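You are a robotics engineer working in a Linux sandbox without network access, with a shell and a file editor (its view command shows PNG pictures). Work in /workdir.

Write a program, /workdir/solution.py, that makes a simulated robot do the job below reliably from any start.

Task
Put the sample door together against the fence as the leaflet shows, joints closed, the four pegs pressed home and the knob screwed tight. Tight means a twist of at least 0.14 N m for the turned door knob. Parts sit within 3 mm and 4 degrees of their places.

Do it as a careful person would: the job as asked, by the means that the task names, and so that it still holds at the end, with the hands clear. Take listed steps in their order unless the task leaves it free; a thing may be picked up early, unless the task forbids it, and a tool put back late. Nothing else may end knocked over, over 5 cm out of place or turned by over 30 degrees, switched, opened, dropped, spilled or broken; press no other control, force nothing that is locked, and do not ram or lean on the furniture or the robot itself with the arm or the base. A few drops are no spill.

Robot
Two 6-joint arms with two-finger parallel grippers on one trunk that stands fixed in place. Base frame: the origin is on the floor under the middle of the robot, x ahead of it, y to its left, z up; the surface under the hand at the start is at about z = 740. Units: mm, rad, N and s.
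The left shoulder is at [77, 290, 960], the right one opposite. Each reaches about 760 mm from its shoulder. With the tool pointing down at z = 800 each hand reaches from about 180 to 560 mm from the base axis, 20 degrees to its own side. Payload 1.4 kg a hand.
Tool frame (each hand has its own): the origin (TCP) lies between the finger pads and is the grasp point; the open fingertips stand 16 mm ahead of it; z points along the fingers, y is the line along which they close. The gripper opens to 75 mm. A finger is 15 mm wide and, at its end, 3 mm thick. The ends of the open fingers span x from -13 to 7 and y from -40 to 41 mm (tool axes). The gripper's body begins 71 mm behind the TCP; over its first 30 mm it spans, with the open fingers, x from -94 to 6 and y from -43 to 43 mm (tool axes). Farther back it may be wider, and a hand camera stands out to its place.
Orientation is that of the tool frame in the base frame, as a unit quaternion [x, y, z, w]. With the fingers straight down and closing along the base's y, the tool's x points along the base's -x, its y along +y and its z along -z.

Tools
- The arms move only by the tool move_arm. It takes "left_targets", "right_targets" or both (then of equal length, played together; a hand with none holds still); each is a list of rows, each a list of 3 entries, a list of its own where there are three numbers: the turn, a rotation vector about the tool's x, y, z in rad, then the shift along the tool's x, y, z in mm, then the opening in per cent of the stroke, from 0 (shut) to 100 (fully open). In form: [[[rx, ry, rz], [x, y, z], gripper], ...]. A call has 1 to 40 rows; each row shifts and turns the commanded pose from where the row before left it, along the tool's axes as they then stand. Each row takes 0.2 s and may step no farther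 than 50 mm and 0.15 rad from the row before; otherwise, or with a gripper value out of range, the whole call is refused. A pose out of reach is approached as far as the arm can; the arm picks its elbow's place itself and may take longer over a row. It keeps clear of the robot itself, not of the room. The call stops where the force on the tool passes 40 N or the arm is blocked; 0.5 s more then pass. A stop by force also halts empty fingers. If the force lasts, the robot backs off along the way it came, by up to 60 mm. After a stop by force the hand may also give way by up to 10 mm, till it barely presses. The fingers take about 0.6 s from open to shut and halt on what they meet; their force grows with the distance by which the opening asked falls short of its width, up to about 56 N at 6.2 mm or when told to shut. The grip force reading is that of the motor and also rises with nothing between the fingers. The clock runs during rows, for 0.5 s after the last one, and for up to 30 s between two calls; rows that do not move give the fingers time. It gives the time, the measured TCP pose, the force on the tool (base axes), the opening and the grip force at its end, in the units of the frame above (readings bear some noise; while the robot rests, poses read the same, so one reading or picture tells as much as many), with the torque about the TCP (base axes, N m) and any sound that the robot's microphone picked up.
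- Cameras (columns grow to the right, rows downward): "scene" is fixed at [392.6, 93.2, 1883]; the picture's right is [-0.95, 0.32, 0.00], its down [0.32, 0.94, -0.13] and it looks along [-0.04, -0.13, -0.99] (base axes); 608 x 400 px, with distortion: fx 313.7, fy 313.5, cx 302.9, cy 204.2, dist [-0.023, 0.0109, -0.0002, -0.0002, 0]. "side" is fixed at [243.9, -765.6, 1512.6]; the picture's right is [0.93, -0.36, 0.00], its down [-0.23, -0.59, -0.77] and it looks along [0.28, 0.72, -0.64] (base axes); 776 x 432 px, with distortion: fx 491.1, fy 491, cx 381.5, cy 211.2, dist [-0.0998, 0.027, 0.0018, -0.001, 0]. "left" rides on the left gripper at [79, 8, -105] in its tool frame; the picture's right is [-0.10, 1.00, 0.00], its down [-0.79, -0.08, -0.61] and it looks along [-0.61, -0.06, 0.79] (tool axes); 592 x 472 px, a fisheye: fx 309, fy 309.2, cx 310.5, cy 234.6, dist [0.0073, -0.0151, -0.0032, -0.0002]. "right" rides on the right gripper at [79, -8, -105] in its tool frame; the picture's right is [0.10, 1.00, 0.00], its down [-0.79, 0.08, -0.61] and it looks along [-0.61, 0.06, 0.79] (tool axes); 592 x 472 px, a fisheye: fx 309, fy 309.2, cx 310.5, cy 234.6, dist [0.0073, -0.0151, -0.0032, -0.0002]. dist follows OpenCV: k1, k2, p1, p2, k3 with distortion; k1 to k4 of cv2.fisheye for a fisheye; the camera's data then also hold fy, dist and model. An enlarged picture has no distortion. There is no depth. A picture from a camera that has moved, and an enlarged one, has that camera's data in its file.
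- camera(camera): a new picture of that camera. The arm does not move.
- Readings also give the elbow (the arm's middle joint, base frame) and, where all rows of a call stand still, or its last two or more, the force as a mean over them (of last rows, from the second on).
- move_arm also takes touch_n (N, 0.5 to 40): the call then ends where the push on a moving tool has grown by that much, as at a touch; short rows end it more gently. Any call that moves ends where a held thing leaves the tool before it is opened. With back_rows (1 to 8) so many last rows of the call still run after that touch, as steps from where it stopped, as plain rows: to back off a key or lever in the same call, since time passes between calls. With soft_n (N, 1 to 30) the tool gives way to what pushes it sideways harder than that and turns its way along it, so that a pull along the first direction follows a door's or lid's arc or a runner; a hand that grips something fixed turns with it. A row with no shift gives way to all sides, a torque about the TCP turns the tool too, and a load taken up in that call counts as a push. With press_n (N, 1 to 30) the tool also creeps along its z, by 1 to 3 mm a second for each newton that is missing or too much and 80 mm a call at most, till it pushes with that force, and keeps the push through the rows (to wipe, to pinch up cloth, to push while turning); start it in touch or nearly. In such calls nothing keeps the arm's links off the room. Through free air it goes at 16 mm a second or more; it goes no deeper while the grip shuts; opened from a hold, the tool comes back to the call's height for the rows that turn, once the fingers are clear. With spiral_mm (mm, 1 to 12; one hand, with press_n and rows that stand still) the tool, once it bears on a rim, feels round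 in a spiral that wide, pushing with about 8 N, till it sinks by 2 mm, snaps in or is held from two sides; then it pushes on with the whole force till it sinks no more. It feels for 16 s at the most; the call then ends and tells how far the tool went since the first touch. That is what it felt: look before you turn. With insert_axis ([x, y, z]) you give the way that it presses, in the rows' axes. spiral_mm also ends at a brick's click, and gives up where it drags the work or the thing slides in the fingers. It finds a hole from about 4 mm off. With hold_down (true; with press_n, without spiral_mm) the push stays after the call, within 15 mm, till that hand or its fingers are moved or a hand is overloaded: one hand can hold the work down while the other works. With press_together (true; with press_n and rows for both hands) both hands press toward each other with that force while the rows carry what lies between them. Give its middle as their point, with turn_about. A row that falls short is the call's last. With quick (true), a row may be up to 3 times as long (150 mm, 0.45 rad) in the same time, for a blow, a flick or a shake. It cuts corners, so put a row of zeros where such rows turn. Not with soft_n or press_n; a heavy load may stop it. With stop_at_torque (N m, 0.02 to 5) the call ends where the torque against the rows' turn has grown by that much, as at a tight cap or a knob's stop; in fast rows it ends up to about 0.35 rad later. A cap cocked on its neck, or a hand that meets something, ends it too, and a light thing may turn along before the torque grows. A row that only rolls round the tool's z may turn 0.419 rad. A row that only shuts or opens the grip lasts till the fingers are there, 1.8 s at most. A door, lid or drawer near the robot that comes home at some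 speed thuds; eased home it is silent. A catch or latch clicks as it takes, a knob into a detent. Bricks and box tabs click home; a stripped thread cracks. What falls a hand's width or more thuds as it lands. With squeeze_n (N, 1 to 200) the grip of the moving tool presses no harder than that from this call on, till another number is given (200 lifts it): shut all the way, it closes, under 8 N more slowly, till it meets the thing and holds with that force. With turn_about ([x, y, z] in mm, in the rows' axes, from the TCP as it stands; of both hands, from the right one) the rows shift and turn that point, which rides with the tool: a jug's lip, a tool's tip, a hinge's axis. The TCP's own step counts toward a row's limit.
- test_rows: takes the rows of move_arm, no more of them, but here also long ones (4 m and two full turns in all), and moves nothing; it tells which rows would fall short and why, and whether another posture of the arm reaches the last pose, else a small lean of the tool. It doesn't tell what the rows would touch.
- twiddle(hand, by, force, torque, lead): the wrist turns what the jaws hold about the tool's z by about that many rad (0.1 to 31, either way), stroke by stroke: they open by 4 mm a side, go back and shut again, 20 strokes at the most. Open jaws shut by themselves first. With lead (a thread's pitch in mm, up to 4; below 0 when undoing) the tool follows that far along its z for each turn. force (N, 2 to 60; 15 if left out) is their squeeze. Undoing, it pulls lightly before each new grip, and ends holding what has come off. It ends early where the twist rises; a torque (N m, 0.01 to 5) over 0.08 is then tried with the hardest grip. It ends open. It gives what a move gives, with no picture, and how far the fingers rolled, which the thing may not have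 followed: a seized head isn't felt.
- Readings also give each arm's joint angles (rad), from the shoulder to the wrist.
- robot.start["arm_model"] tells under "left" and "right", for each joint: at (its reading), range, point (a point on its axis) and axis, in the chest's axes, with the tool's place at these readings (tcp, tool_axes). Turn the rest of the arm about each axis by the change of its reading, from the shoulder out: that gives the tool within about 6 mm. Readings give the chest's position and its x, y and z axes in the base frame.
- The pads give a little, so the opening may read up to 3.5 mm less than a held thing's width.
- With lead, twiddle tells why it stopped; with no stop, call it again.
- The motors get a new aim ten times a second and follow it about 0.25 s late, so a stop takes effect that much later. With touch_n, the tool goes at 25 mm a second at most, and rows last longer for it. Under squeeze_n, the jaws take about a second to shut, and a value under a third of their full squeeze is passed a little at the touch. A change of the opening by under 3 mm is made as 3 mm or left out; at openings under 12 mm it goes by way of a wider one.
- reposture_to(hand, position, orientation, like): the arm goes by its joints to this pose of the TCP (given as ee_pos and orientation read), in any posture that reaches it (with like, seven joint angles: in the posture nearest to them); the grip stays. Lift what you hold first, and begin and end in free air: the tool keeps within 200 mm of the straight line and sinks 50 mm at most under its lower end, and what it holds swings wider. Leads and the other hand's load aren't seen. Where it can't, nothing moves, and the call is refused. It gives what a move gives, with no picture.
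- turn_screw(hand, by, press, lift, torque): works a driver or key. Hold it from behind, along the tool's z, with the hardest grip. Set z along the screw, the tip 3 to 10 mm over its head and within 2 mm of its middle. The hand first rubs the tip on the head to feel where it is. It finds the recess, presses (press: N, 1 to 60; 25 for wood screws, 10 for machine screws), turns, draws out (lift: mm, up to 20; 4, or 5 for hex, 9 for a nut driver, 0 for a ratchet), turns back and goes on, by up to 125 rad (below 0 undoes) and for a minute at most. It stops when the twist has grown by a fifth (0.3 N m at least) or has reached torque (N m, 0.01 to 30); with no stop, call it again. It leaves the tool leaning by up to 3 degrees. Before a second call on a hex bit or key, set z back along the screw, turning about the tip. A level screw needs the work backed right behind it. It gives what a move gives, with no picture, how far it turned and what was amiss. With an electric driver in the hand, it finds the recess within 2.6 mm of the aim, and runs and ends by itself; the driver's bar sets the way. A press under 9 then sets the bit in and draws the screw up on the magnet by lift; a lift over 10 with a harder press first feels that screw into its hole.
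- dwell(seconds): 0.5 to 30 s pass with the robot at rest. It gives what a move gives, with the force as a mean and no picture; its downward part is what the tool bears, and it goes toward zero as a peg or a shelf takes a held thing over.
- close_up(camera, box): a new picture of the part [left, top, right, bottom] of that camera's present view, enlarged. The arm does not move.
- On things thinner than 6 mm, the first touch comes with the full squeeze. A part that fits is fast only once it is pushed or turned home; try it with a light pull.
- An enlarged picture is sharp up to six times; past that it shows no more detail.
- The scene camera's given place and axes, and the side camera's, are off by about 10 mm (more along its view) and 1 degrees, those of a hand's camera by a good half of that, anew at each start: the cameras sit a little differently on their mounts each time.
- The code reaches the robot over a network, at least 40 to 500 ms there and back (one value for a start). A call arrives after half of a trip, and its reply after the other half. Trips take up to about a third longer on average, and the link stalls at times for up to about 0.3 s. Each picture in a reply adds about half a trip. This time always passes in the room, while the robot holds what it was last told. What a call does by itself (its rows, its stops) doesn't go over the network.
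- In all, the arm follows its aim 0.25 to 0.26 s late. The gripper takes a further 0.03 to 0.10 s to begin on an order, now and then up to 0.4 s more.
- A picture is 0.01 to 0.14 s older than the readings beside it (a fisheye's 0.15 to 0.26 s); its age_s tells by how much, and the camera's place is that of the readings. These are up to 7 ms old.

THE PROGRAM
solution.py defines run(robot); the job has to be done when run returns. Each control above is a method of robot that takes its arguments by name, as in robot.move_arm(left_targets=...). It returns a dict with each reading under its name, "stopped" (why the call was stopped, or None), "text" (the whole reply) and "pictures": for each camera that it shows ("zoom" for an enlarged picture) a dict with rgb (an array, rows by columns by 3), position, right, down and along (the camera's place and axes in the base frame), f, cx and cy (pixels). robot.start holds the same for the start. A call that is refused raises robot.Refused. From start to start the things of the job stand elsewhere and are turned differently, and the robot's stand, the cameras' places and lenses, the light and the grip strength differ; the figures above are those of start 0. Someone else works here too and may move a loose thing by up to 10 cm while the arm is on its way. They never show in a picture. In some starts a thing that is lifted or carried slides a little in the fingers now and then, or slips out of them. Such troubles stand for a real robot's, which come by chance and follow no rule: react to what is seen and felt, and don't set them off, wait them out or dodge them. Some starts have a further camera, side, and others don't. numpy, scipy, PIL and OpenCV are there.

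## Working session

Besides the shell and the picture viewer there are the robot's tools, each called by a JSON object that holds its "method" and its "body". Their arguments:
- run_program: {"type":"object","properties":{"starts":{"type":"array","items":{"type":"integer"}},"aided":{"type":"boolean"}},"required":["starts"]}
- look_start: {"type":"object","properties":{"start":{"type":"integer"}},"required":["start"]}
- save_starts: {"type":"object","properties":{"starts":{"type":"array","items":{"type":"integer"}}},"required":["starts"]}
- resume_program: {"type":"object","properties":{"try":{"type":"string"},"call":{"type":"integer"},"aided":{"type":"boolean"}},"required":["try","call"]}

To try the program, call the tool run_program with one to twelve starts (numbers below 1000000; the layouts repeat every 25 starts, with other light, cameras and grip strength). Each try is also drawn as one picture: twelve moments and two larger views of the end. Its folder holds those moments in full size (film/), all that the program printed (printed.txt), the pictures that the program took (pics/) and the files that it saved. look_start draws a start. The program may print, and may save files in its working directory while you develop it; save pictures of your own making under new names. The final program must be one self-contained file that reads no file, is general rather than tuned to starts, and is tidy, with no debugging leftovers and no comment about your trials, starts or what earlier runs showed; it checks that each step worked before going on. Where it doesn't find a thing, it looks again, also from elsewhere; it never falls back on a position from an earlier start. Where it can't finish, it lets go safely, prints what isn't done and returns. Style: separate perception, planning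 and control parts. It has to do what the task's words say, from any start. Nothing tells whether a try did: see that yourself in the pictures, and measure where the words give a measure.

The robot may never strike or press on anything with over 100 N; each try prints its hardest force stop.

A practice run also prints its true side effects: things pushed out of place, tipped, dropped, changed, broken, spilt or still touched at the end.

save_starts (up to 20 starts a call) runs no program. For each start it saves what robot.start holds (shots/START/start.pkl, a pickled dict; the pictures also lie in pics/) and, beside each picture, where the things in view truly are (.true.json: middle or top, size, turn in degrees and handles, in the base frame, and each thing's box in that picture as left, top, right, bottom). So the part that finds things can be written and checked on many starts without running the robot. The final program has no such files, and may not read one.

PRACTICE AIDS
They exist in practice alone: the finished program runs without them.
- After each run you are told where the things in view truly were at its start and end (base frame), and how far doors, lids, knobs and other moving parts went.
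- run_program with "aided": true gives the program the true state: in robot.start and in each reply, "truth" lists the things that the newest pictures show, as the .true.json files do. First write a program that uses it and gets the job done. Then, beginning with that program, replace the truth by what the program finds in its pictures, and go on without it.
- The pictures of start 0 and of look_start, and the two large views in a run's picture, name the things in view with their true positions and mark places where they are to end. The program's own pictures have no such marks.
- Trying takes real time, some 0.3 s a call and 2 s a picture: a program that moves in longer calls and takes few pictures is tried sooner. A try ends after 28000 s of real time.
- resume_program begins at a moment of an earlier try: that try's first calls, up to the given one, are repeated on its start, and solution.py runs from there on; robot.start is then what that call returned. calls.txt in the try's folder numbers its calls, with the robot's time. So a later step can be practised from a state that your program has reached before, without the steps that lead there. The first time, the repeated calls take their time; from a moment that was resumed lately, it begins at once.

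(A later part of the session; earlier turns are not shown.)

{"method": "run_program", "body": {"starts": [0], "aided": true}}

```text
start 0: the program ran to its end; ended at 3 s after 12 calls; force stops 0; side effects: none; picture: runs/004_start0/film.png
truly, at the start (base frame, mm): tongued stile middle [344.0, -275.0, 771.0], turned 90.0 degrees; tenoned rail middle [500.0, -185.0, 766.0], turned -90.0 degrees; tenoned rail middle [600.0, -297.0, 766.0], turned -94.0 degrees; tongued board middle [350.0, 325.0, 766.0], turned -90.0 degrees; tongued board middle [424.0, 325.0, 766.0], turned -90.0 degrees; tongued board middle [498.0, 325.0, 766.0], turned -90.0 degrees; tongued board middle [572.0, 325.0, 766.0], turned -90.0 degrees; walnut peg middle [465.0, -355.0, 776.0], turned 0.0 degrees; walnut peg middle [503.0, -355.0, 776.0], turned 0.0 degrees; walnut peg middle [541.0, -355.0, 776.0], turned 0.0 degrees; walnut peg middle [579.0, -355.0, 776.0], turned 0.0 degrees; turned door knob middle [419.0, -318.0, 771.0], turned 63.0 degrees; sample door kit board middle [460.0, 20.0, 755.0], turned -90.0 degrees; grooved stile middle [572.0, 20.0, 766.0], turned -90.0 degrees
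truly, at the end (base frame, mm): tongued stile middle [344.0, -275.0, 771.0], turned 90.0 degrees; tenoned rail middle [500.0, -185.0, 766.0], turned -90.0 degrees; tenoned rail middle [600.0, -297.0, 766.0], turned -94.0 degrees; tongued board middle [350.0, 325.0, 766.0], turned -90.0 degrees; tongued board middle [424.0, 325.0, 766.0], turned -90.0 degrees; tongued board middle [498.0, 325.0, 766.0], turned -90.0 degrees; tongued board middle [572.0, 325.0, 766.0], turned -90.0 degrees; walnut peg middle [465.0, -355.0, 776.0], turned 0.0 degrees; walnut peg middle [503.0, -355.0, 776.0], turned 0.0 degrees; walnut peg middle [541.0, -355.0, 776.0], turned 0.0 degrees; walnut peg middle [579.0, -355.0, 776.0], turned 0.0 degrees; turned door knob middle [419.0, -318.0, 771.0], turned 63.0 degrees; sample door kit board middle [460.0, 20.0, 755.0], turned -90.0 degrees; grooved stile middle [572.0, 20.0, 766.0], turned -90.0 degrees
f, cx and cy of its own
leaf_d {'position': array([ 243.9, -765.6, 1512.6]), 'right': array([ 0.9313, -0.3642,  0.    ]), 'down': array([-0.2322, -0.5938, -0.7704]), 'along': array([ 0.2806,  0.7175, -0.6376]), 'f': 2118.2, 'cx': -41.1, 'cy': 70.7, 'age_s': 0.087, 'rgb': (436, 776, 3)}
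4.31 times; it has an f, cx and cy of its own
gst {'position': array([ 243.9, -765.6, 1512.6]), 'right': array([ 0.9313, -0.3642,  0.    ]), 'down': array([-0.2322, -0.5938, -0.7704]), 'along': array([ 0.2806,  0.7175, -0.6376]), 'f': 2135.0, 'cx': 328.9, 'cy': 158.0, 'age_s': 0.1, 'rgb': (436, 776, 3)}
4.35 times; it has an f, cx and cy of its own
rails {'position': array([ 243.9, -765.6, 1512.6]), 'right': array([ 0.9313, -0.3642,  0.    ]), 'down': array([-0.2322, -0.5938, -0.7704]), 'along': array([ 0.2806,  0.7175, -0.6376]), 'f': 1601.3, 'cx': 126.7, 'cy': -175.7, 'age_s': 0.046, 'rgb': (436, 776, 3)}
3.26 times; it has an f, cx and cy of its own
boards {'position': array([ 243.9, -765.6, 1512.6]), 'right': array([ 0.9313, -0.3642,  0.    ]), 'down': array([-0.2322, -0.5938, -0.7704]), 'along': array([ 0.2806,  0.7175, -0.6376]), 'f': 2351.2, 'cx': 733.6, 'cy': 417.7, 'age_s': 0.089, 'rgb': (436, 776, 3)}
4.79 times; it has an f, cx and cy of its own
sc_right {'position': array([ 392.6,   93.2, 1883. ]), 'right': array([-0.9476,  0.3194,  0.    ]), 'down': array([ 0.3166,  0.9392, -0.1332]), 'along': array([-0.0425, -0.1262, -0.9911]), 'f': 1238.2, 'cx': 533.6, 'cy': 393.4, 'age_s': 0.071, 'rgb': (397, 608, 3)}
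3.95 times; it has an f, cx and cy of its own
sc_mid {'position': array([ 392.6,   93.2, 1883. ]), 'right': array([-0.9476,  0.3194,  0.    ]), 'down': array([ 0.3166,  0.9392, -0.1332]), 'along': array([-0.0425, -0.1262, -0.9911]), 'f': 1239.2, 'cx': 513.7, 'cy': 36.5, 'age_s': 0.044, 'rgb': (397, 608, 3)}
3.95 times; it has an f, cx and cy of its own
sc_left {'position': array([ 392.6,   93.2, 1883. ]), 'right': array([-0.9476,  0.3194,  0.    ]), 'down': array([ 0.3166,  0.9392, -0.1332]), 'along': array([-0.0425, -0.1262, -0.9911]), 'f': 1295.1, 'cx': 274.3, 'cy': -293.0, 'age_s': 0.044, 'rgb': (397, 608, 3)}
4.13 times; it has an f, cx and cy of its own
sc_leaf {'position': array([ 392.6,   93.2, 1883. ]), 'right': array([-0.9476,  0.3194,  0.    ]), 'down': array([ 0.3166,  0.9392, -0.1332]), 'along': array([-0.0425, -0.1262, -0.9911]), 'f': 949.3, 'cx': 647.7, 'cy': 43.0, 'age_s': 0.083, 'rgb': (397, 608, 3)}
3.03 times; it has an f, cx and cy of its own
```

```bash
cd /workdir; ls -R runs/004_start0; head -c 1500 runs/004_start0/printed.txt; cat runs/004_start0/calls.txt
```

```text
runs/004_start0:
boards.png
calls.txt
film
film.png
gst.png
leaf.png
leaf_a.png
leaf_b.png
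leaf_c.png
leaf_d.png
pics
printed.txt
rails.png
sc_leaf.png
sc_left.png
sc_mid.png
sc_right.png
solution.py

runs/004_start0/film:
00_0s.png
01_0s.png
02_0s.png
03_0s.png
04_0s.png
05_0s.png
06_3s.png
07_3s.png
08_3s.png
09_3s.png
10_3s.png
11_3s.png

runs/004_start0/pics:
000_left.json
000_left.png
000_right.json
000_right.png
000_scene.json
000_scene.png
000_side.json
000_side.png
001_zoom.json
001_zoom.png
002_zoom.json
002_zoom.png
003_zoom.json
003_zoom.png
004_zoom.json
004_zoom.png
005_zoom.json
005_zoom.png
006_zoom.json
006_zoom.png
007_zoom.json
007_zoom.png
008_zoom.json
008_zoom.png
009_zoom.json
009_zoom.png
010_zoom.json
010_zoom.png
011_zoom.json
011_zoom.png
012_zoom.json
012_zoom.png
['Refused', 'start']
leaf {'position': array([ 243.9, -765.6, 1512.6]), 'right': array([ 0.9313, -0.3642,  0.    ]), 'down': array([-0.2322, -0.5938, -0.7704]), 'along': array([ 0.2806,  0.7175, -0.6376]), 'f': 952.2, 'cx': 202.0, 'cy': 270.9, 'age_s': 0.102, 'rgb': (436, 776, 3)}
1.94 times; it has an f, cx and cy of its own
leaf_a {'position': array([ 243.9, -765.6, 1512.6]), 'right': array([ 0.9313, -0.3642,  0.    ]), 'down': array([-0.2322, -0.5938, -0.7704]), 'along': array([ 0.2806,  0.7175, -0.6376]), 'f': 2105.2, 'cx': 90.6, 'cy': 526.9, 'age_s': 0.038, 'rgb': (436, 776, 3)}
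4.29 times; it has an f, cx and cy of its own
leaf_b {'position': array([ 243.9, -765.6, 1512.6]), 'right': array([ 0.9313, -0.3642,  0.    ]), 'down': array([-0.2322, -0.5938, -0.7704]), 'along': array([ 0.2806,  0.7175, -0.6376]), 'f': 2105.2, 'cx': -170.2, 'cy': 354.6, 'age_s': 0.051, 'rgb': (436, 776, 3)}
4.29 times; it has an f, cx and cy of its own
leaf_c {'position': array([ 243.9, -765.6, 1512.6]), 'right': array([ 0.9313, -0.3642,  0.    ]), 'down': array([-0.2322, -0.5938, -0.7704]), 'along': array([ 0.2806,  0.7175, -0.6376]), 'f': 2127.5, 'cx': 154.7, 'cy': 267.3, 'age_s': 0.064, 'rgb': (436, 776, 3)}
4.33 times; it has an f, cx and cy of its own
leaf_d {'position': array([ 243.9, -765.6, 1512.6]), 'right': array([ 0.9313, -0.3642,  0.    ]), 'down': array([-0.2322, -0.5938, -0.7704]), 'along': array([ 0.2806,  0.7175, -0.6376]), 'f': 2118.2, 'cx': -41.1, 'cy': 70.7, 'age_s': 0.087, '1 0.1 s close_up
2 0.3 s close_up
3 0.6 s close_up
4 0.9 s close_up
5 1.2 s close_up
6 1.5 s close_up
7 1.8 s close_up
8 2.1 s close_up
9 2.4 s close_up
10 2.6 s close_up
11 2.8 s close_up
12 3.0 s close_up
```

View /workdir/runs/004_start0/film.png

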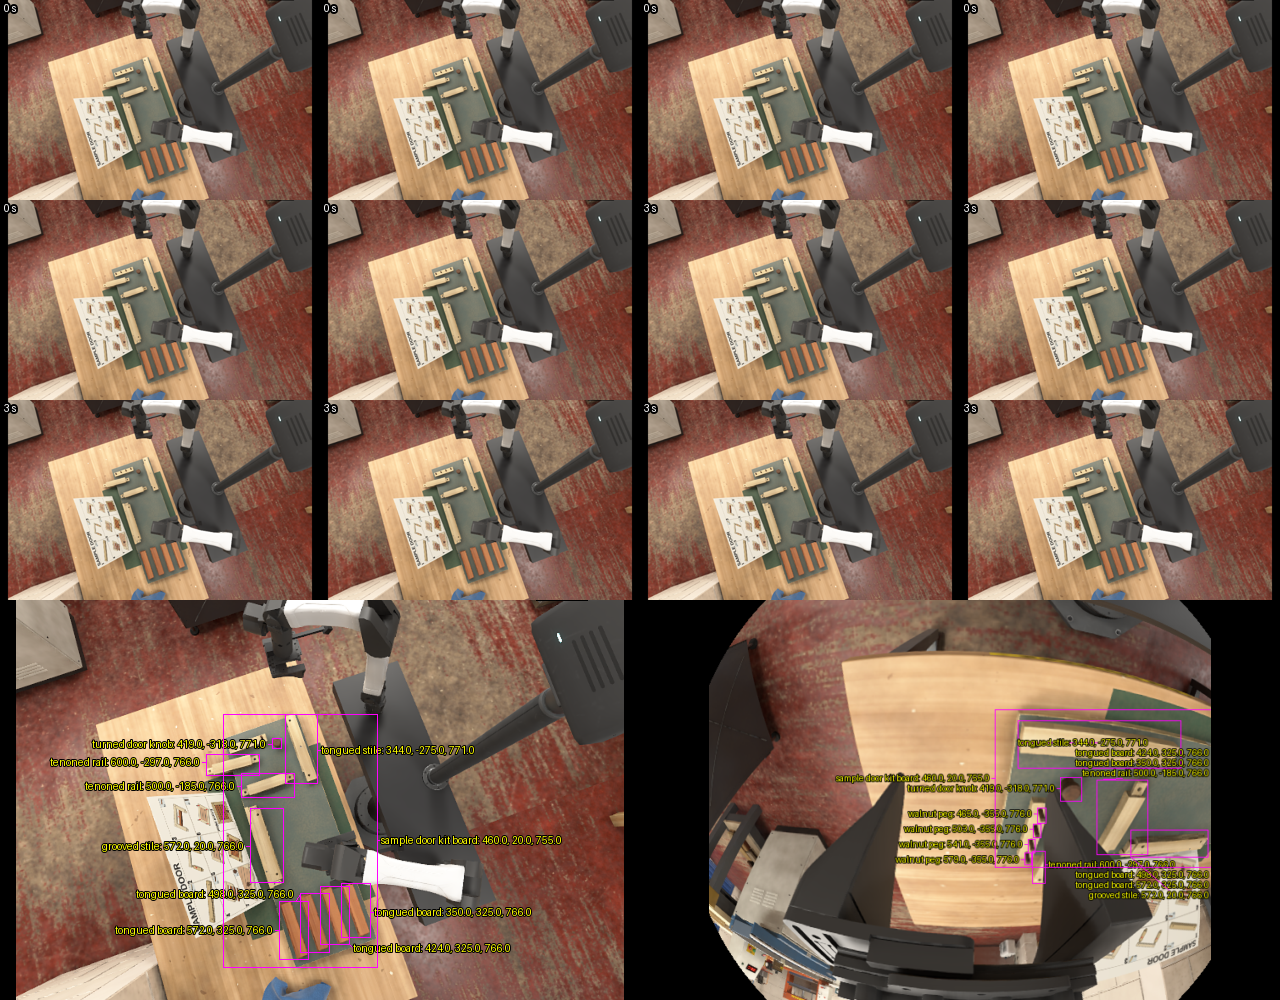

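View /workdir/runs/004_start0/leaf_a.png

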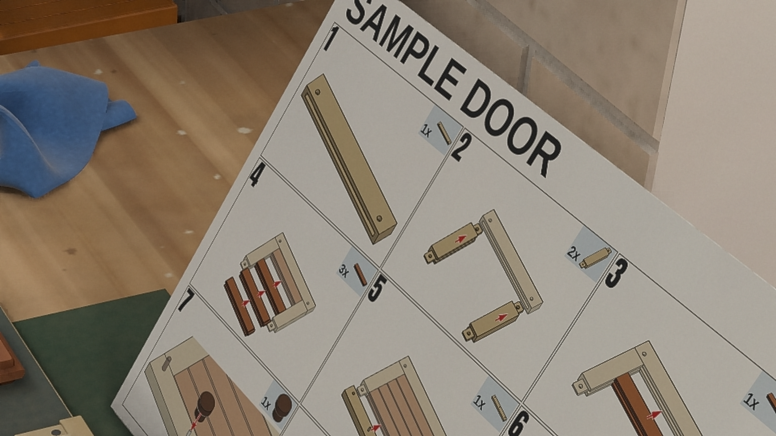

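View /workdir/runs/004_start0/leaf_c.png

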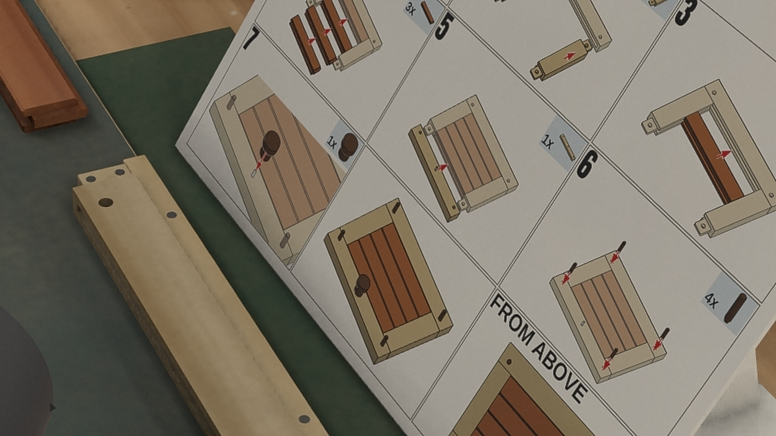

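View /workdir/runs/004_start0/gst.png

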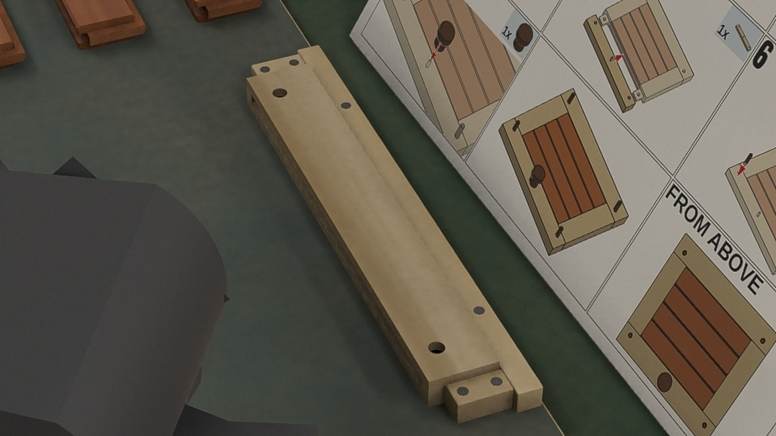

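View /workdir/runs/004_start0/rails.png

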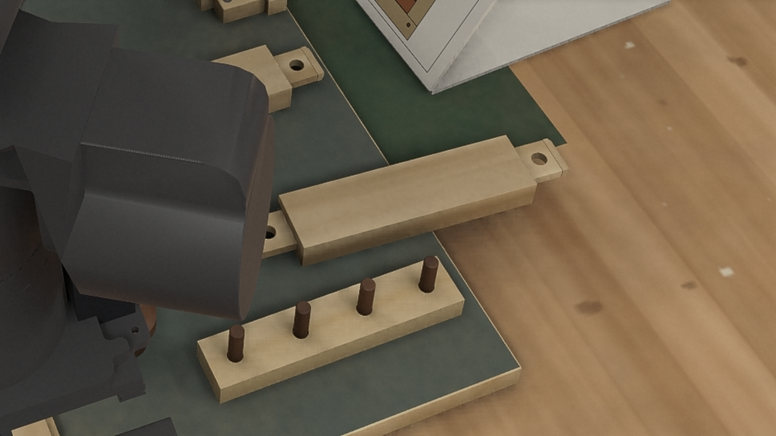

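View /workdir/runs/004_start0/boards.png

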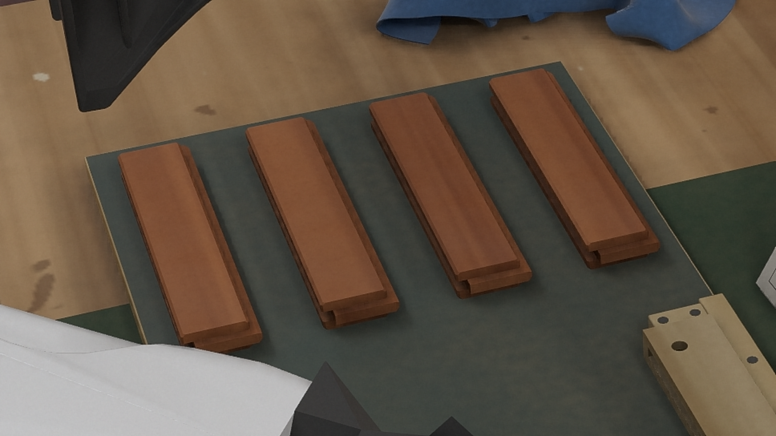

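View /workdir/runs/004_start0/sc_right.png

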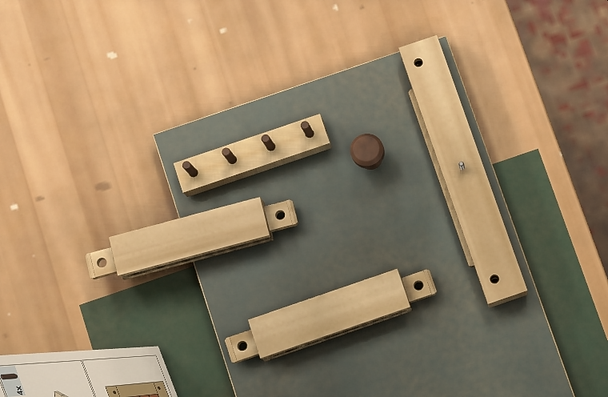

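```bash
mkdir -p /workdir/dev; cd /workdir; cat > dev/explib.py <<'E'
import numpy as np, pickle, time
from scipy.spatial.transform import Rotation as Rot
from PIL import Image
DOWN=np.array([[-1.,0,0],[0,1,0],[0,0,-1]])
def Rz(a): return Rot.from_rotvec([0,0,a]).as_matrix()
def Ry(a): return Rot.from_rotvec([0,a,0]).as_matrix()
def Rx(a): return Rot.from_rotvec([a,0,0]).as_matrix()
def ori(yaw=0,tilt=0,roll=0): return Rz(np.radians(yaw))@Ry(-np.radians(tilt))@Rx(np.radians(roll))@DOWN
class Exp:
    def __init__(s,robot):
        s.r=robot; s.last=robot.start; s.log=[]
        s.cmd={h:s.meas(h) for h in('left','right')}; s.g={'left':100,'right':100}
        s.rec('start',robot.start)
    def meas(s,h): return np.array(s.last[h+'_ee_pos'],float),Rot.from_quat(s.last[h+'_orientation']).as_matrix()
    def rec(s,tag,r):
        d={k:v for k,v in r.items() if k not in('pictures',)}
        d['tag']=tag; d['cmd']={h:(p.copy(),R.copy()) for h,(p,R) in s.cmd.items()}
        d['pics']=r.get('pictures',{}) if tag.startswith('pic') or tag=='start' else {}
        s.log.append(d)
    def save(s): pickle.dump(s.log,open('log.pkl','wb'))
    def rows(s,h,p,R,g,step=40,astep=0.12,n=None):
        p0,R0=s.cmd[h]; rv=Rot.from_matrix(R0.T@R).as_rotvec()
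        n=n or max(1,int(np.ceil(max(np.linalg.norm(p-p0)/step,np.linalg.norm(rv)/astep))))
        rows=[];Rc=R0
        for i in range(n):
            rows.append([list(rv/n),list(Rc.T@(p-p0)/n),g]); Rc=Rc@Rot.from_rotvec(rv/n).as_matrix()
        return rows
    def go(s,h,p,R=None,g=None,step=40,astep=0.12,n=None,hold=0,tag='go',**kw):
        p=np.array(p,float); R=s.cmd[h][1] if R is None else R; g=s.g[h] if g is None else g
        rows=s.rows(h,p,R,g,step,astep,n)+[[[0,0,0],[0,0,0],g]]*hold
        t=time.time()
        r=s.r.move_arm(**{h+'_targets':rows},**kw)
        s.last=r; s.cmd[h]=(p,R); s.g[h]=g; s.rec(tag,r)
        pm,Rm=s.meas(h)
        print(f"{tag} {h} t={r['t']} n={len(rows)} cmd={np.round(p,1)} err={np.round(pm-p,1)} rot={np.round(np.degrees(Rot.from_matrix(Rm@R.T).as_rotvec()),1)} F={r[h+'_wrist_force']} w={r[h+'_gripper_width']} stop={r['stopped']} pics={list(r.get('pictures',{}))} wall={time.time()-t:.1f}")
        return r
    def pic(s,cam,name,box=None):
        t=time.time()
        r=s.r.camera(camera=cam) if box is None else s.r.close_up(camera=cam,box=box)
        s.rec('pic_'+name,r)
        s.log[-1]['state']={k:v for k,v in s.last.items() if k not in('pictures','truth','text')}
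        p=list(r['pictures'].values())[0]
        Image.fromarray(p['rgb']).save(name+'.png'); print('pic',name,f'{time.time()-t:.1f}')
        return p
E
cat > solution.py <<'E'
import sys,os
sys.path.insert(0,'/workdir/dev')
print(os.getcwd(), os.listdir('.'))
from explib import *
def run(robot):
    e=Exp(robot)
    p,R=e.cmd['right']
    r=e.go('right',p,R,n=2); print(r['text']); print(r.keys())
    e.go('right',p,R,n=2)
    e.go('right',[330,-300,900],ori())
    e.go('right',[330,-300,900],ori(),n=2)
    e.go('right',[330,-300,900],ori(),n=2)
    e.pic('right','a')
    for i in range(6): e.go('right',[330+1*(i+1),-300,900],ori())
    for i in range(6): e.go('right',[336,-300+1*(i+1),900],ori())
    for i in range(6): e.go('right',[336,-294,900-(i+1)],ori())
    e.go('right',[480,-200,850],ori())
    e.pic('right','b')
    e.go('right',[480,-100,850],ori())
    e.pic('right','c')
    e.save()
E
```

```text
(no output)
```

{"method": "run_program", "body": {"starts": [11], "aided": true}}

```text
start 11: the program ran to its end; ended at 27 s after 28 calls; force stops 0; side effects: none; picture: runs/005_start11/film.png
truly, at the start (base frame, mm): tongued stile middle [344.0, -325.0, 771.0], turned 90.0 degrees; tenoned rail middle [500.0, -235.0, 766.0], turned -90.0 degrees; tenoned rail middle [500.0, -310.0, 766.0], turned -90.0 degrees; tongued board middle [350.0, 275.0, 766.0], turned -90.0 degrees; tongued board middle [424.0, 275.0, 766.0], turned -90.0 degrees; tongued board middle [498.0, 275.0, 766.0], turned -90.0 degrees; tongued board middle [572.0, 275.0, 766.0], turned -90.0 degrees; walnut peg middle [465.0, -405.0, 776.0], turned 0.0 degrees; walnut peg middle [503.0, -405.0, 776.0], turned 0.0 degrees; walnut peg middle [541.0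, -405.0, 776.0], turned 0.0 degrees; walnut peg middle [579.0, -405.0, 776.0], turned 0.0 degrees; turned door knob middle [413.0, -386.0, 771.0], turned -163.0 degrees; sample door kit board middle [460.0, -30.0, 755.0], turned -90.0 degrees; grooved stile middle [572.0, -30.0, 766.0], turned -90.0 degrees
truly, at the end (base frame, mm): tongued stile middle [344.0, -325.0, 771.0], turned 90.0 degrees; tenoned rail middle [500.0, -235.0, 766.0], turned -90.0 degrees; tenoned rail middle [500.0, -310.0, 766.0], turned -90.0 degrees; tongued board middle [350.0, 275.0, 766.0], turned -90.0 degrees; tongued board middle [424.0, 275.0, 766.0], turned -90.0 degrees; tongued board middle [498.0, 275.0, 766.0], turned -90.0 degrees; tongued board middle [572.0, 275.0, 766.0], turned -90.0 degrees; walnut peg middle [465.0, -405.0, 776.0], turned 0.0 degrees; walnut peg middle [503.0, -405.0, 776.0], turned 0.0 degrees; walnut peg middle [541.0, -405.0, 776.0], turned 0.0 degrees; walnut peg middle [579.0, -405.0, 776.0], turned 0.0 degrees; turned door knob middle [413.0, -386.0, 771.0], turned -163.0 degrees; sample door kit board middle [460.0, -30.0, 755.0], turned -90.0 degrees; grooved stile middle [572.0, -30.0, 766.0], turned -90.0 degrees; sample door leaflet middle [753.0, -82.0, 873.0], turned -94.0 degrees
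go right t=9.7 n=1 cmd=[ 333. -300.  900.] err=[-5.9 -2.   2.9] rot=[0.2 0.3 0.6] F=[-3.0, 0.2, -0.1] w=74.9 stop=None pics=[] wall=0.6
go right t=10.6 n=1 cmd=[ 334. -300.  900.] err=[-7.  -1.8  2.2] rot=[0.2 0.6 0.6] F=[-2.2, -0.3, -0.3] w=74.9 stop=None pics=[] wall=0.6
go right t=11.5 n=1 cmd=[ 335. -300.  900.] err=[-7.9 -1.9  0.7] rot=[0.2 1.  0.5] F=[-2.6, 0.1, 0.2] w=74.9 stop=None pics=[] wall=0.8
go right t=12.4 n=1 cmd=[ 336. -300.  900.] err=[-6.9 -1.7  1.5] rot=[0.2 0.7 0.5] F=[-2.8, -0.4, -1.9] w=74.9 stop=None pics=[] wall=0.6
go right t=13.4 n=1 cmd=[ 336. -299.  900.] err=[-6.8 -2.6  1.5] rot=[0.2 0.6 0.3] F=[-2.2, -0.1, -0.7] w=74.9 stop=None pics=[] wall=0.5
go right t=14.3 n=1 cmd=[ 336. -298.  900.] err=[-6.5 -3.   1.6] rot=[0.2 0.6 0.3] F=[-2.8, -0.6, 0.0] w=74.9 stop=None pics=[] wall=0.6
go right t=15.2 n=1 cmd=[ 336. -297.  900.] err=[-6.4 -2.9  1.9] rot=[0.2 0.6 0.3] F=[-1.9, -0.9, -0.8] w=74.9 stop=None pics=[] wall=0.6
go right t=16.1 n=1 cmd=[ 336. -296.  900.] err=[-6.2 -1.9  1.9] rot=[0.2 0.6 0.3] F=[-3.2, -0.8, -1.0] w=74.9 stop=None pics=[] wall=0.6
go right t=17.0 n=1 cmd=[ 336. -295.  900.] err=[-6.1 -2.7  2. ] rot=[0.2 0.6 0.3] F=[-2.5, 0.0, -0.2] w=74.9 stop=None pics=[] wall=0.8
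go right t=17.9 n=1 cmd=[ 336. -294.  900.] err=[-6.3 -2.5  1.8] rot=[0.2 0.6 0.5] F=[-2.1, -0.3, -0.6] w=74.9 stop=None pics=[] wall=0.6
go right t=18.9 n=1 cmd=[ 336. -294.  899.] err=[-6.2 -2.3  2.8] rot=[0.2 0.6 0.3] F=[-2.0, -1.4, 0.1] w=74.9 stop=None pics=[] wall=0.6
go right t=19.8 n=1 cmd=[ 336. -294.  898.] err=[-5.9 -2.2  3.7] rot=[0.2 0.5 0.3] F=[-1.2, -1.6, -0.1] w=74.9 stop=None pics=[] wall=0.6
go right t=20.7 n=1 cmd=[ 336. -294.  897.] err=[-4.8 -2.1  4.4] rot=[0.2 0.3 0.3] F=[-2.1, -1.1, -0.2] w=74.9 stop=None pics=[] wall=0.6
go right t=21.6 n=1 cmd=[ 336. -294.  896.] err=[-4.3 -2.   4.6] rot=[0.2 0.3 0.3] F=[-1.6, 0.1, -0.7] w=74.9 stop=None pics=[] wall=0.6
go right t=22.5 n=1 cmd=[ 336. -294.  895.] err=[-3.3 -2.2  4.9] rot=[0.2 0.2 0.3] F=[-2.3, -0.9, 0.7] w=74.9 stop=None pics=[] wall=0.8
go right t=23.4 n=1 cmd=[ 336. -294.  894.] err=[-2.2 -1.9  5.8] rot=[ 0.2 -0.1  0.3] F=[-1.8, -0.9, 0.4] w=74.9 stop=None pics=[] wall=0.7
go right t=25.1 n=5 cmd=[ 480. -200.  850.] err=[ 2.8 -0.1  3.7] rot=[ 0.8 -2.1  0.9] F=[-3.9, -0.9, -0.4] w=74.9 stop=None pics=[] wall=1.2
pic b 1.1
go right t=26.9 n=3 cmd=[ 480. -100.  850.] err=[3.5 2.3 6.7] rot=[ 1.4 -1.8  1.6] F=[-5.5, -1.8, -1.0] w=74.9 stop=None pics=[] wall=1.1
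pic c 1.2
```

```bash
cd /workdir; cat $(ls -d runs/* | tail -1)/printed.txt
```

```text
/workdir/runs/005_start11 ['.link', 'solution.py', 'printed.txt', 'pics']
go right t=1.1 n=2 cmd=[ 246.  -478.5  972.4] err=[0. 0. 0.] rot=[0. 0. 0.] F=[0.6, 0.8, -0.2] w=74.9 stop=None pics=[] wall=0.8
t: 1.1
left_ee_pos: [267.1, 61.7, 975.7]
left_orientation: [0.007, 1.0, -0.001, 0.006]
left_wrist_force: [0.0, -0.2, 0.0]
left_mean force: [-0.48, -0.09, -0.07]
left_torque: [-0.01, -0.01, -0.01]
left_gripper_width: 74.9
left_gripper_force: 0.0
left_joint angles: [0.764, 0.276, 0.0, 1.524, 1.332, 1.578, 0.75]
left_elbow: [126.1, 236.1, 1214.0]
right_ee_pos: [246.0, -478.5, 972.4]
right_orientation: [0.007, 1.0, -0.001, -0.008]
right_wrist_force: [0.6, 0.8, -0.2]
right_mean force: [0.01, 0.14, 0.18]
right_torque: [0.03, -0.02, 0.0]
right_gripper_width: 74.9
right_gripper_force: 0.1
right_joint angles: [-0.654, 0.084, 0.0, 1.77, 1.299, 1.581, -0.642]
right_elbow: [93.8, -326.0, 1223.0]
right joints allow a turn about the tool's z of: [2.793, -1.396]
chest position: [0.2, 0.0, 959.8]
chest axes: [[1.0, 0.0, 0.0], [0.0, 1.0, 0.0], [0.0, 0.0, 1.0]]
dict_keys(['stopped', 'text', 't', 'left_ee_pos', 'left_orientation', 'left_wrist_force', 'left_mean force', 'left_torque', 'left_gripper_width', 'left_gripper_force', 'left_joint angles', 'left_elbow', 'right_ee_pos', 'right_orientation', 'right_wrist_force', 'right_mean force', 'right_torque', 'right_gripper_width', 'right_gripper_force', 'right_joint angles', 'right_elbow', "right joints allow a turn about the tool's z of", 'chest position', 'chest axes', 'truth', 'pictures'])
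go right t=2.2 n=2 cmd=[ 246.  -478.5  972.4] err=[0. 0. 0.] rot=[0. 0. 0.] F=[-0.6, 0.3, 1.0] w=74.9 stop=None pics=[] wall=0.8
go right t=4.2 n=6 cmd=[ 330. -300.  900.] err=[-2.4 -2.9  6. ] rot=[ 0.1 -0.2  1.4] F=[0.5, -0.3, 0.3] w=74.9 stop=None pics=[] wall=1.4
go right t=5.3 n=2 cmd=[ 330. -300.  900.] err=[-2.5 -2.4  5.9] rot=[ 0.1 -0.2  0.7] F=[-1.2, 0.0, 0.4] w=74.9 stop=None pics=[] wall=0.7
go right t=6.5 n=2 cmd=[ 330. -300.  900.] err=[-2.5 -2.4  5.8] rot=[ 0.1 -0.2  0.7] F=[-0.3, -0.9, 0.4] w=74.9 stop=None pics=[] wall=0.9
pic a 1.2
go right t=7.9 n=1 cmd=[ 331. -300.  900.] err=[-3.5 -2.2  5.4] rot=[ 0.1 -0.1  0.6] F=[-1.8, -0.2, 0.6] w=74.9 stop=None pics=[] wall=0.8
go right t=8.8 n=1 cmd=[ 332. -300.  900.] err=[-4.8 -2.2  3.6] rot=[0.2 0.3 0.6] F=[-2.7, -0.6, 0.0] w=74.9 stop=None pics=[] wall=0.6
go right t=9.7 n=1 cmd=[ 333. -300.  900.] err=[-5.9 -2.   2.9] rot=[0.2 0.3 0.6] F=[-3.0, 0.2, -0.1] w=74.9 stop=None pics=[] wall=0.6
go right t=10.6 n=1 cmd=[ 334. -300.  900.] err=[-7.  -1.8  2.2] rot=[0.2 0.6 0.6] F=[-2.2, -0.3, -0.3] w=74.9 stop=None pics=[] wall=0.6
go right t=11.5 n=1 cmd=[ 335. -300.  900.] err=[-7.9 -1.9  0.7] rot=[0.2 1.  0.5] F=[-2.6, 0.1, 0.2] w=74.9 stop=None pics=[] wall=0.8
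go right t=12.4 n=1 cmd=[ 336. -300.  900.] err=[-6.9 -1.7  1.5] rot=[0.2 0.7 0.5] F=[-2.8, -0.4, -1.9] w=74.9 stop=None pics=[] wall=0.6
go right t=13.4 n=1 cmd=[ 336. -299.  900.] err=[-6.8 -2.6  1.5] rot=[0.2 0.6 0.3] F=[-2.2, -0.1, -0.7] w=74.9 stop=None pics=[] wall=0.5
go right t=14.3 n=1 cmd=[ 336. -298.  900.] err=[-6.5 -3.   1.6] rot=[0.2 0.6 0.3] F=[-2.8, -0.6, 0.0] w=74.9 stop=None pics=[] wall=0.6
go right t=15.2 n=1 cmd=[ 336. -297.  900.] err=[-6.4 -2.9  1.9] rot=[0.2 0.6 0.3] F=[-1.9, -0.9, -0.8] w=74.9 stop=None pics=[] wall=0.6
go right t=16.1 n=1 cmd=[ 336. -296.  900.] err=[-6.2 -1.9  1.9] rot=[0.2 0.6 0.3] F=[-3.2, -0.8, -1.0] w=74.9 stop=None pics=[] wall=0.6
go right t=17.0 n=1 cmd=[ 336. -295.  900.] err=[-6.1 -2.7  2. ] rot=[0.2 0.6 0.3] F=[-2.5, 0.0, -0.2] w=74.9 stop=None pics=[] wall=0.8
go right t=17.9 n=1 cmd=[ 336. -294.  900.] err=[-6.3 -2.5  1.8] rot=[0.2 0.6 0.5] F=[-2.1, -0.3, -0.6] w=74.9 stop=None pics=[] wall=0.6
go right t=18.9 n=1 cmd=[ 336. -294.  899.] err=[-6.2 -2.3  2.8] rot=[0.2 0.6 0.3] F=[-2.0, -1.4, 0.1] w=74.9 stop=None pics=[] wall=0.6
go right t=19.8 n=1 cmd=[ 336. -294.  898.] err=[-5.9 -2.2  3.7] rot=[0.2 0.5 0.3] F=[-1.2, -1.6, -0.1] w=74.9 stop=None pics=[] wall=0.6
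go right t=20.7 n=1 cmd=[ 336. -294.  897.] err=[-4.8 -2.1  4.4] rot=[0.2 0.3 0.3] F=[-2.1, -1.1, -0.2] w=74.9 stop=None pics=[] wall=0.6
go right t=21.6 n=1 cmd=[ 336. -294.  896.] err=[-4.3 -2.   4.6] rot=[0.2 0.3 0.3] F=[-1.6, 0.1, -0.7] w=74.9 stop=None pics=[] wall=0.6
go right t=22.5 n=1 cmd=[ 336. -294.  895.] err=[-3.3 -2.2  4.9] rot=[0.2 0.2 0.3] F=[-2.3, -0.9, 0.7] w=74.9 stop=None pics=[] wall=0.8
go right t=23.4 n=1 cmd=[ 336. -294.  894.] err=[-2.2 -1.9  5.8] rot=[ 0.2 -0.1  0.3] F=[-1.8, -0.9, 0.4] w=74.9 stop=None pics=[] wall=0.7
go right t=25.1 n=5 cmd=[ 480. -200.  850.] err=[ 2.8 -0.1  3.7] rot=[ 0.8 -2.1  0.9] F=[-3.9, -0.9, -0.4] w=74.9 stop=None pics=[] wall=1.2
pic b 1.1
go right t=26.9 n=3 cmd=[ 480. -100.  850.] err=[3.5 2.3 6.7] rot=[ 1.4 -1.8  1.6] F=[-5.5, -1.8, -1.0] w=74.9 stop=None pics=[] wall=1.1
pic c 1.2
```

View /workdir/runs/005_start11/a.png

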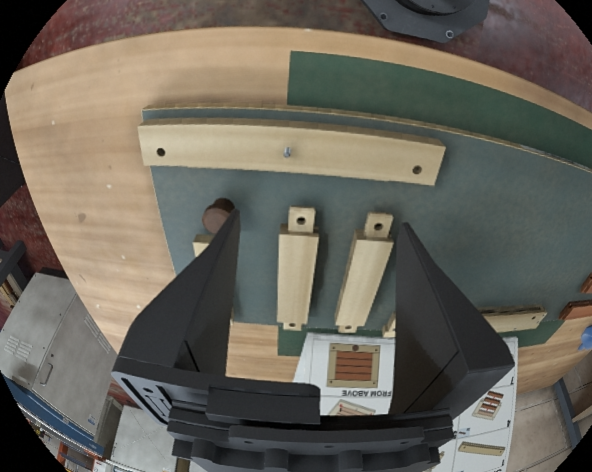

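View /workdir/runs/005_start11/c.png

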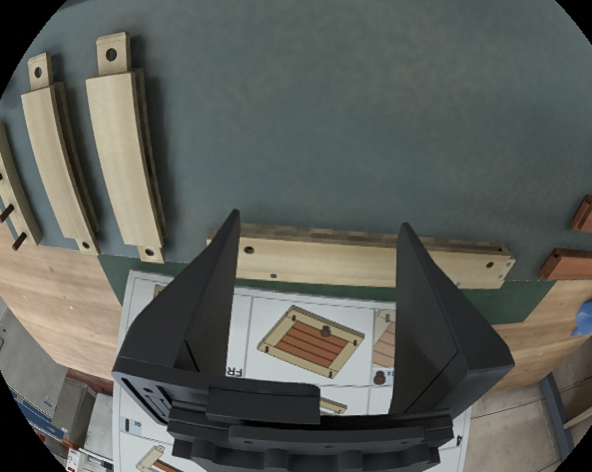

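```bash
cd /workdir; cat > dev/kin.py <<'E'
import numpy as np
from scipy.spatial.transform import Rotation as Rot
J=[0,1,3,4,5,6]
def rod(a,t):
    K=np.array([[0,-a[2],a[1]],[a[2],0,-a[0]],[-a[1],a[0],0]]); return np.eye(3)+np.sin(t)*K+(1-np.cos(t))*K@K
class Kin:
    def __init__(s,start,h):
        m=start['arm_model'][h]; c=np.array(start['chest position'])
        s.at=np.array(m['at'])[J]; s.rng=np.array(m['range'])[J]; s.pt=np.array(m['point'])[J]+c
        s.ax=np.array(m['axis'])[J]; s.ax/=np.linalg.norm(s.ax,axis=1)[:,None]
        s.tcp=np.array(m['tcp'])+c; s.R0=Rot.from_matrix(np.array(m['tool_axes']).T).as_matrix()
    def fk(s,q,jac=False):
        R=np.eye(3);t=np.zeros(3);A=[];P=[]
        for a,p,d in zip(s.ax,s.pt,q-s.at):
            A.append(R@a);P.append(R@p+t)
            Ri=rod(a,d); t=t+R@(p-Ri@p); R=R@Ri
        p=R@s.tcp+t
        if jac:
            A=np.array(A);P=np.array(P)
            return p,R@s.R0,np.vstack([np.cross(A,p-P).T,A.T])
        return p,R@s.R0
    def ik(s,p,R,q=None):
        q=(s.at if q is None else q).copy()
        for i in range(60):
            pc,Rc,Jm=s.fk(q,True); e=np.r_[p-pc,200*Rot.from_matrix(R@Rc.T).as_rotvec()]
            if np.linalg.norm(e)<1e-3: break
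            Jm[3:]*=200
            dq=np.linalg.solve(Jm.T@Jm+4*np.eye(6),Jm.T@e); q=q+dq*min(1,0.4/np.abs(dq).max())
        return q,np.linalg.norm(e)
    def margin(s,q): return np.minimum(q-s.rng[:,0],s.rng[:,1]-q).min()
E
cat > dev/t1.py <<'E'
import pickle,sys
sys.path.insert(0,'dev')
from kin import *; from explib import *
np.set_printoptions(precision=3,suppress=True,linewidth=200)
L=pickle.load(open('runs/005_start11/log.pkl','rb'))
k=Kin(L[0],'right'); print(k.pt,k.ax)
for d in L[1:]:
    if 'right_joint angles' not in d or d['tag']!='go': continue
    q=np.array(d['right_joint angles'])[J]; p,R=k.fk(q)
    qc,e=k.ik(*d['cmd']['right'],q)
    print(np.round(p-d['right_ee_pos'],1), np.round(np.degrees(q-qc),2),d['right_wrist_force'],d['right_torque'])
for tilt in (0,10,20,30,40):
  for z in (765,790,830,880):
    ok=[x for x in range(150,800,5) if (lambda q,e:e<0.1 and k.margin(q)>0.02)(*k.ik(np.array([x,-300.,z]),ori(0,tilt)))]
    print(tilt,z,min(ok),max(ok))
E
python3 dev/t1.py
```

```text
[[  60.2 -300.   918.9]
 [  76.1 -312.2  959.8]
 [  93.8 -325.8 1222.9]
 [ 293.6 -479.3 1211.9]
 [ 324.2 -502.9 1137.4]
 [ 292.3 -478.9 1102.6]] [[ 0.     0.     1.   ]
 [ 0.609  0.793  0.   ]
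 [ 0.609  0.793  0.   ]
 [ 0.609  0.793  0.   ]
 [-0.793  0.609  0.012]
 [-0.015 -0.001 -1.   ]]
[0.4 0.4 0. ] [ 0.09 -0.   -0.01  0.   -0.06 -0.03] [0.6, 0.8, -0.2] [0.03, -0.02, 0.0]
[0.4 0.4 0. ] [ 0.09 -0.   -0.01  0.   -0.06 -0.03] [-0.6, 0.3, 1.0] [0.01, 0.0, 0.02]
[ 0.6 -0.   0. ] [-0.4  -1.07 -0.2   0.95 -0.1  -1.78] [0.5, -0.3, 0.3] [0.01, -0.01, 0.04]
[ 0.6 -0.  -0.1] [-0.4  -1.01 -0.2   0.95 -0.1  -1.09] [-1.2, 0.0, 0.4] [-0.03, 0.04, -0.01]
[ 0.6 -0.  -0. ] [-0.4  -1.01 -0.2   0.95 -0.1  -1.09] [-0.3, -0.9, 0.4] [0.0, 0.04, 0.03]
[ 0.5  0.2 -0.1] [-0.4  -1.11  0.06  0.9  -0.22 -0.98] [-1.8, -0.2, 0.6] [-0.01, 0.03, 0.02]
[ 0.4  0.2 -0. ] [-0.4  -0.91  0.31  0.85 -0.22 -0.98] [-2.7, -0.6, 0.0] [0.0, 0.04, 0.04]
[0.4 0.  0.2] [-0.4  -1.01  0.57  0.8  -0.22 -0.92] [-3.0, 0.2, -0.1] [-0.03, 0.03, 0.04]
[ 0.2 -0.1 -0.4] [-0.4  -0.93  0.83  0.75 -0.22 -0.92] [-2.2, -0.3, -0.3] [0.01, 0.03, 0.05]
[ 0.  -0.  -0.4] [-0.4  -0.73  1.03  0.7  -0.22 -0.92] [-2.6, 0.1, 0.2] [-0.05, 0.02, 0.01]
[ 0.1  0.4 -0.3] [-0.29 -0.83  0.88  0.65 -0.22 -0.8 ] [-2.8, -0.4, -1.9] [0.01, -0.01, 0.05]
[0.7 0.3 0. ] [-0.47 -0.83  0.77  0.65 -0.22 -0.98] [-2.2, -0.1, -0.7] [0.02, 0.03, 0.01]
[ 0.4  0.4 -0.1] [-0.53 -0.83  0.77  0.65 -0.22 -0.88] [-2.8, -0.6, 0.0] [0.02, 0.05, 0.06]
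[ 0.3  0.2 -0.4] [-0.54 -0.83  0.77  0.65 -0.22 -0.94] [-1.9, -0.9, -0.8] [-0.01, 0.05, 0.03]
[ 0.1 -0.1 -0.4] [-0.43 -0.83  0.78  0.65 -0.22 -0.72] [-3.2, -0.8, -1.0] [0.0, 0.03, 0.05]
[-0.   0.2 -0.5] [-0.49 -0.83  0.78  0.65 -0.22 -0.9 ] [-2.5, 0.0, -0.2] [0.03, 0.01, 0.01]
[ 0.1 -0.  -0.3] [-0.5  -0.84  0.78  0.65 -0.22 -0.9 ] [-2.1, -0.3, -0.6] [0.0, 0.03, 0.02]
[ 0.7 -0.2  0.1] [-0.5  -0.9   0.51  0.87 -0.22 -0.79] [-2.0, -1.4, 0.1] [0.03, 0.04, 0.01]
[ 0.9 -0.2  0.1] [-0.5  -0.97  0.36  0.98 -0.22 -0.79] [-1.2, -1.6, -0.1] [-0.02, 0.07, 0.03]
[ 0.4  0.2 -0.2] [-0.39 -0.93  0.21  1.03 -0.22 -0.79] [-2.1, -1.1, -0.2] [0.04, 0.01, 0.01]
[ 0.2  0.1 -0.2] [-0.39 -0.82  0.05  1.14 -0.22 -0.79] [-1.6, 0.1, -0.7] [0.02, 0.07, 0.01]
[ 0.2  0.4 -0.3] [-0.39 -0.78 -0.1   1.07 -0.22 -0.68] [-2.3, -0.9, 0.7] [-0.03, 0.04, 0.06]
[-0.1  0.1 -0.3] [-0.39 -0.85 -0.25  1.12 -0.22 -0.68] [-1.8, -0.9, 0.4] [-0.03, 0.06, 0.03]
[ 0.3 -0.4 -0.2] [-0.19 -2.    2.48 -2.7  -0.39 -1.06] [-3.9, -0.9, -0.4] [-0.05, -0.01, 0.06]
[ 0.5  0.2 -0.3] [ 0.05 -2.08  2.21 -2.47 -0.5  -1.56] [-5.5, -1.8, -1.0] [-0.05, -0.04, 0.05]
0 765 150 550
0 790 150 545
0 830 150 540
0 880 150 520
10 765 155 590
10 790 150 585
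10 830 150 580
10 880 150 565
20 765 200 635
20 790 180 630
20 830 150 625
20 880 150 610
30 765 245 675
30 790 230 675
30 830 150 665
30 880 150 655
40 765 290 715
40 790 285 715
40 830 240 710
40 880 165 700
```

```bash
cd /workdir; cat >> dev/explib.py <<'E'
def project(p,P):
    d=np.atleast_2d(P)-p['position']; c=np.stack([d@p['right'],d@p['down'],d@p['along']],1)
    if p.get('model')=='fisheye':
        r=np.hypot(c[:,0],c[:,1]); th=np.arctan2(r,c[:,2]); k=p['dist']; t2=th*th
        s=th*(1+t2*(k[0]+t2*(k[1]+t2*(k[2]+t2*k[3]))))/np.maximum(r,1e-9); x,y=c[:,0]*s,c[:,1]*s
    else:
        x,y=c[:,0]/c[:,2],c[:,1]/c[:,2]
        if 'dist' in p:
            k1,k2,p1,p2,k3=p['dist']; r2=x*x+y*y; s=1+r2*(k1+r2*(k2+r2*k3))
            x,y=x*s+2*p1*x*y+p2*(r2+2*x*x),y*s+p1*(r2+2*y*y)+2*p2*x*y
    return np.stack([p['f']*x+p['cx'],p.get('fy',p['f'])*y+p['cy']],1)
def look(e,h,name,pts,half=75):
    p=e.pic(h,name)
    for i,P in enumerate(pts):
        u,v=project(p,np.array(P,float))[0]
        u=np.clip(u,half,592-half); v=np.clip(v,half*.8,472-half*.8)
        e.pic(h,f'{name}_z{i}',[int(u-half),int(v-half*.8),int(u+half),int(v+half*.8)])
E
cat > solution.py <<'E'
import sys,os
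sys.path.insert(0,'/workdir/dev')
from explib import *
def run(robot):
    e=Exp(robot)
    h='right'
    e.go('left',[350,200,950],ori())
    e.go(h,[330,-300,900],ori())
    e.go(h,[400,-270,830],ori()); look(e,h,'rails_top',[[415,-235,770],[500,-235,770],[585,-235,770]],90)
    e.go(h,[420,-150,830],ori(-70,10));
    e.go(h,[440,-195,815],ori(-70,20),g=100); look(e,h,'rail_side',[[415,-235,766],[450,-216,766]],90)
    e.go(h,[420,-150,830],ori(0,10));
    e.go(h,[520,-135,800],ori(0,35)); look(e,h,'mortise',[[553,-141,766],[553,-100,766]],75)
    e.go(h,[555,-135,825],ori(0,10)); look(e,h,'stile_top',[[572,-141,775]],90)
    e.go(h,[340,-200,850],ori(0,0));
    e.go(h,[330,-215,825],ori(0,0)); look(e,h,'tst_top',[[344,-215,775],[344,-325,780]],90)
    e.go(h,[350,-180,830],ori(-100,10));
    e.go(h,[370,-200,825],ori(-110,20)); look(e,h,'tst_side',[[363,-215,766],[344,-325,780]],90)
    e.go(h,[400,-300,860],ori(0,0));
    e.go(h,[440,-395,840],ori(0,20)); look(e,h,'pegs',[[465,-405,785],[413,-386,775]],75)
    e.go(h,[330,-300,900],ori())
    h='left'
    e.go(h,[350,200,825],ori()); look(e,h,'board_top',[[350,190,770],[424,190,770]],90)
    e.go(h,[350,140,825],ori(80,0));
    e.go(h,[355,150,800],ori(85,25)); look(e,h,'board_end',[[350,180,766],[424,180,766]],75)
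    e.go(h,[400,100,850],ori(0,0));
    e.go(h,[520,75,800],ori(0,35)); look(e,h,'mortiseL',[[553,81,766],[553,40,766]],75)
    e.go(h,[400,100,900],ori(0,0));
    e.pic('side','leafzoom',[380,75,570,295])
    e.save()
E
```

```text
(no output)
```

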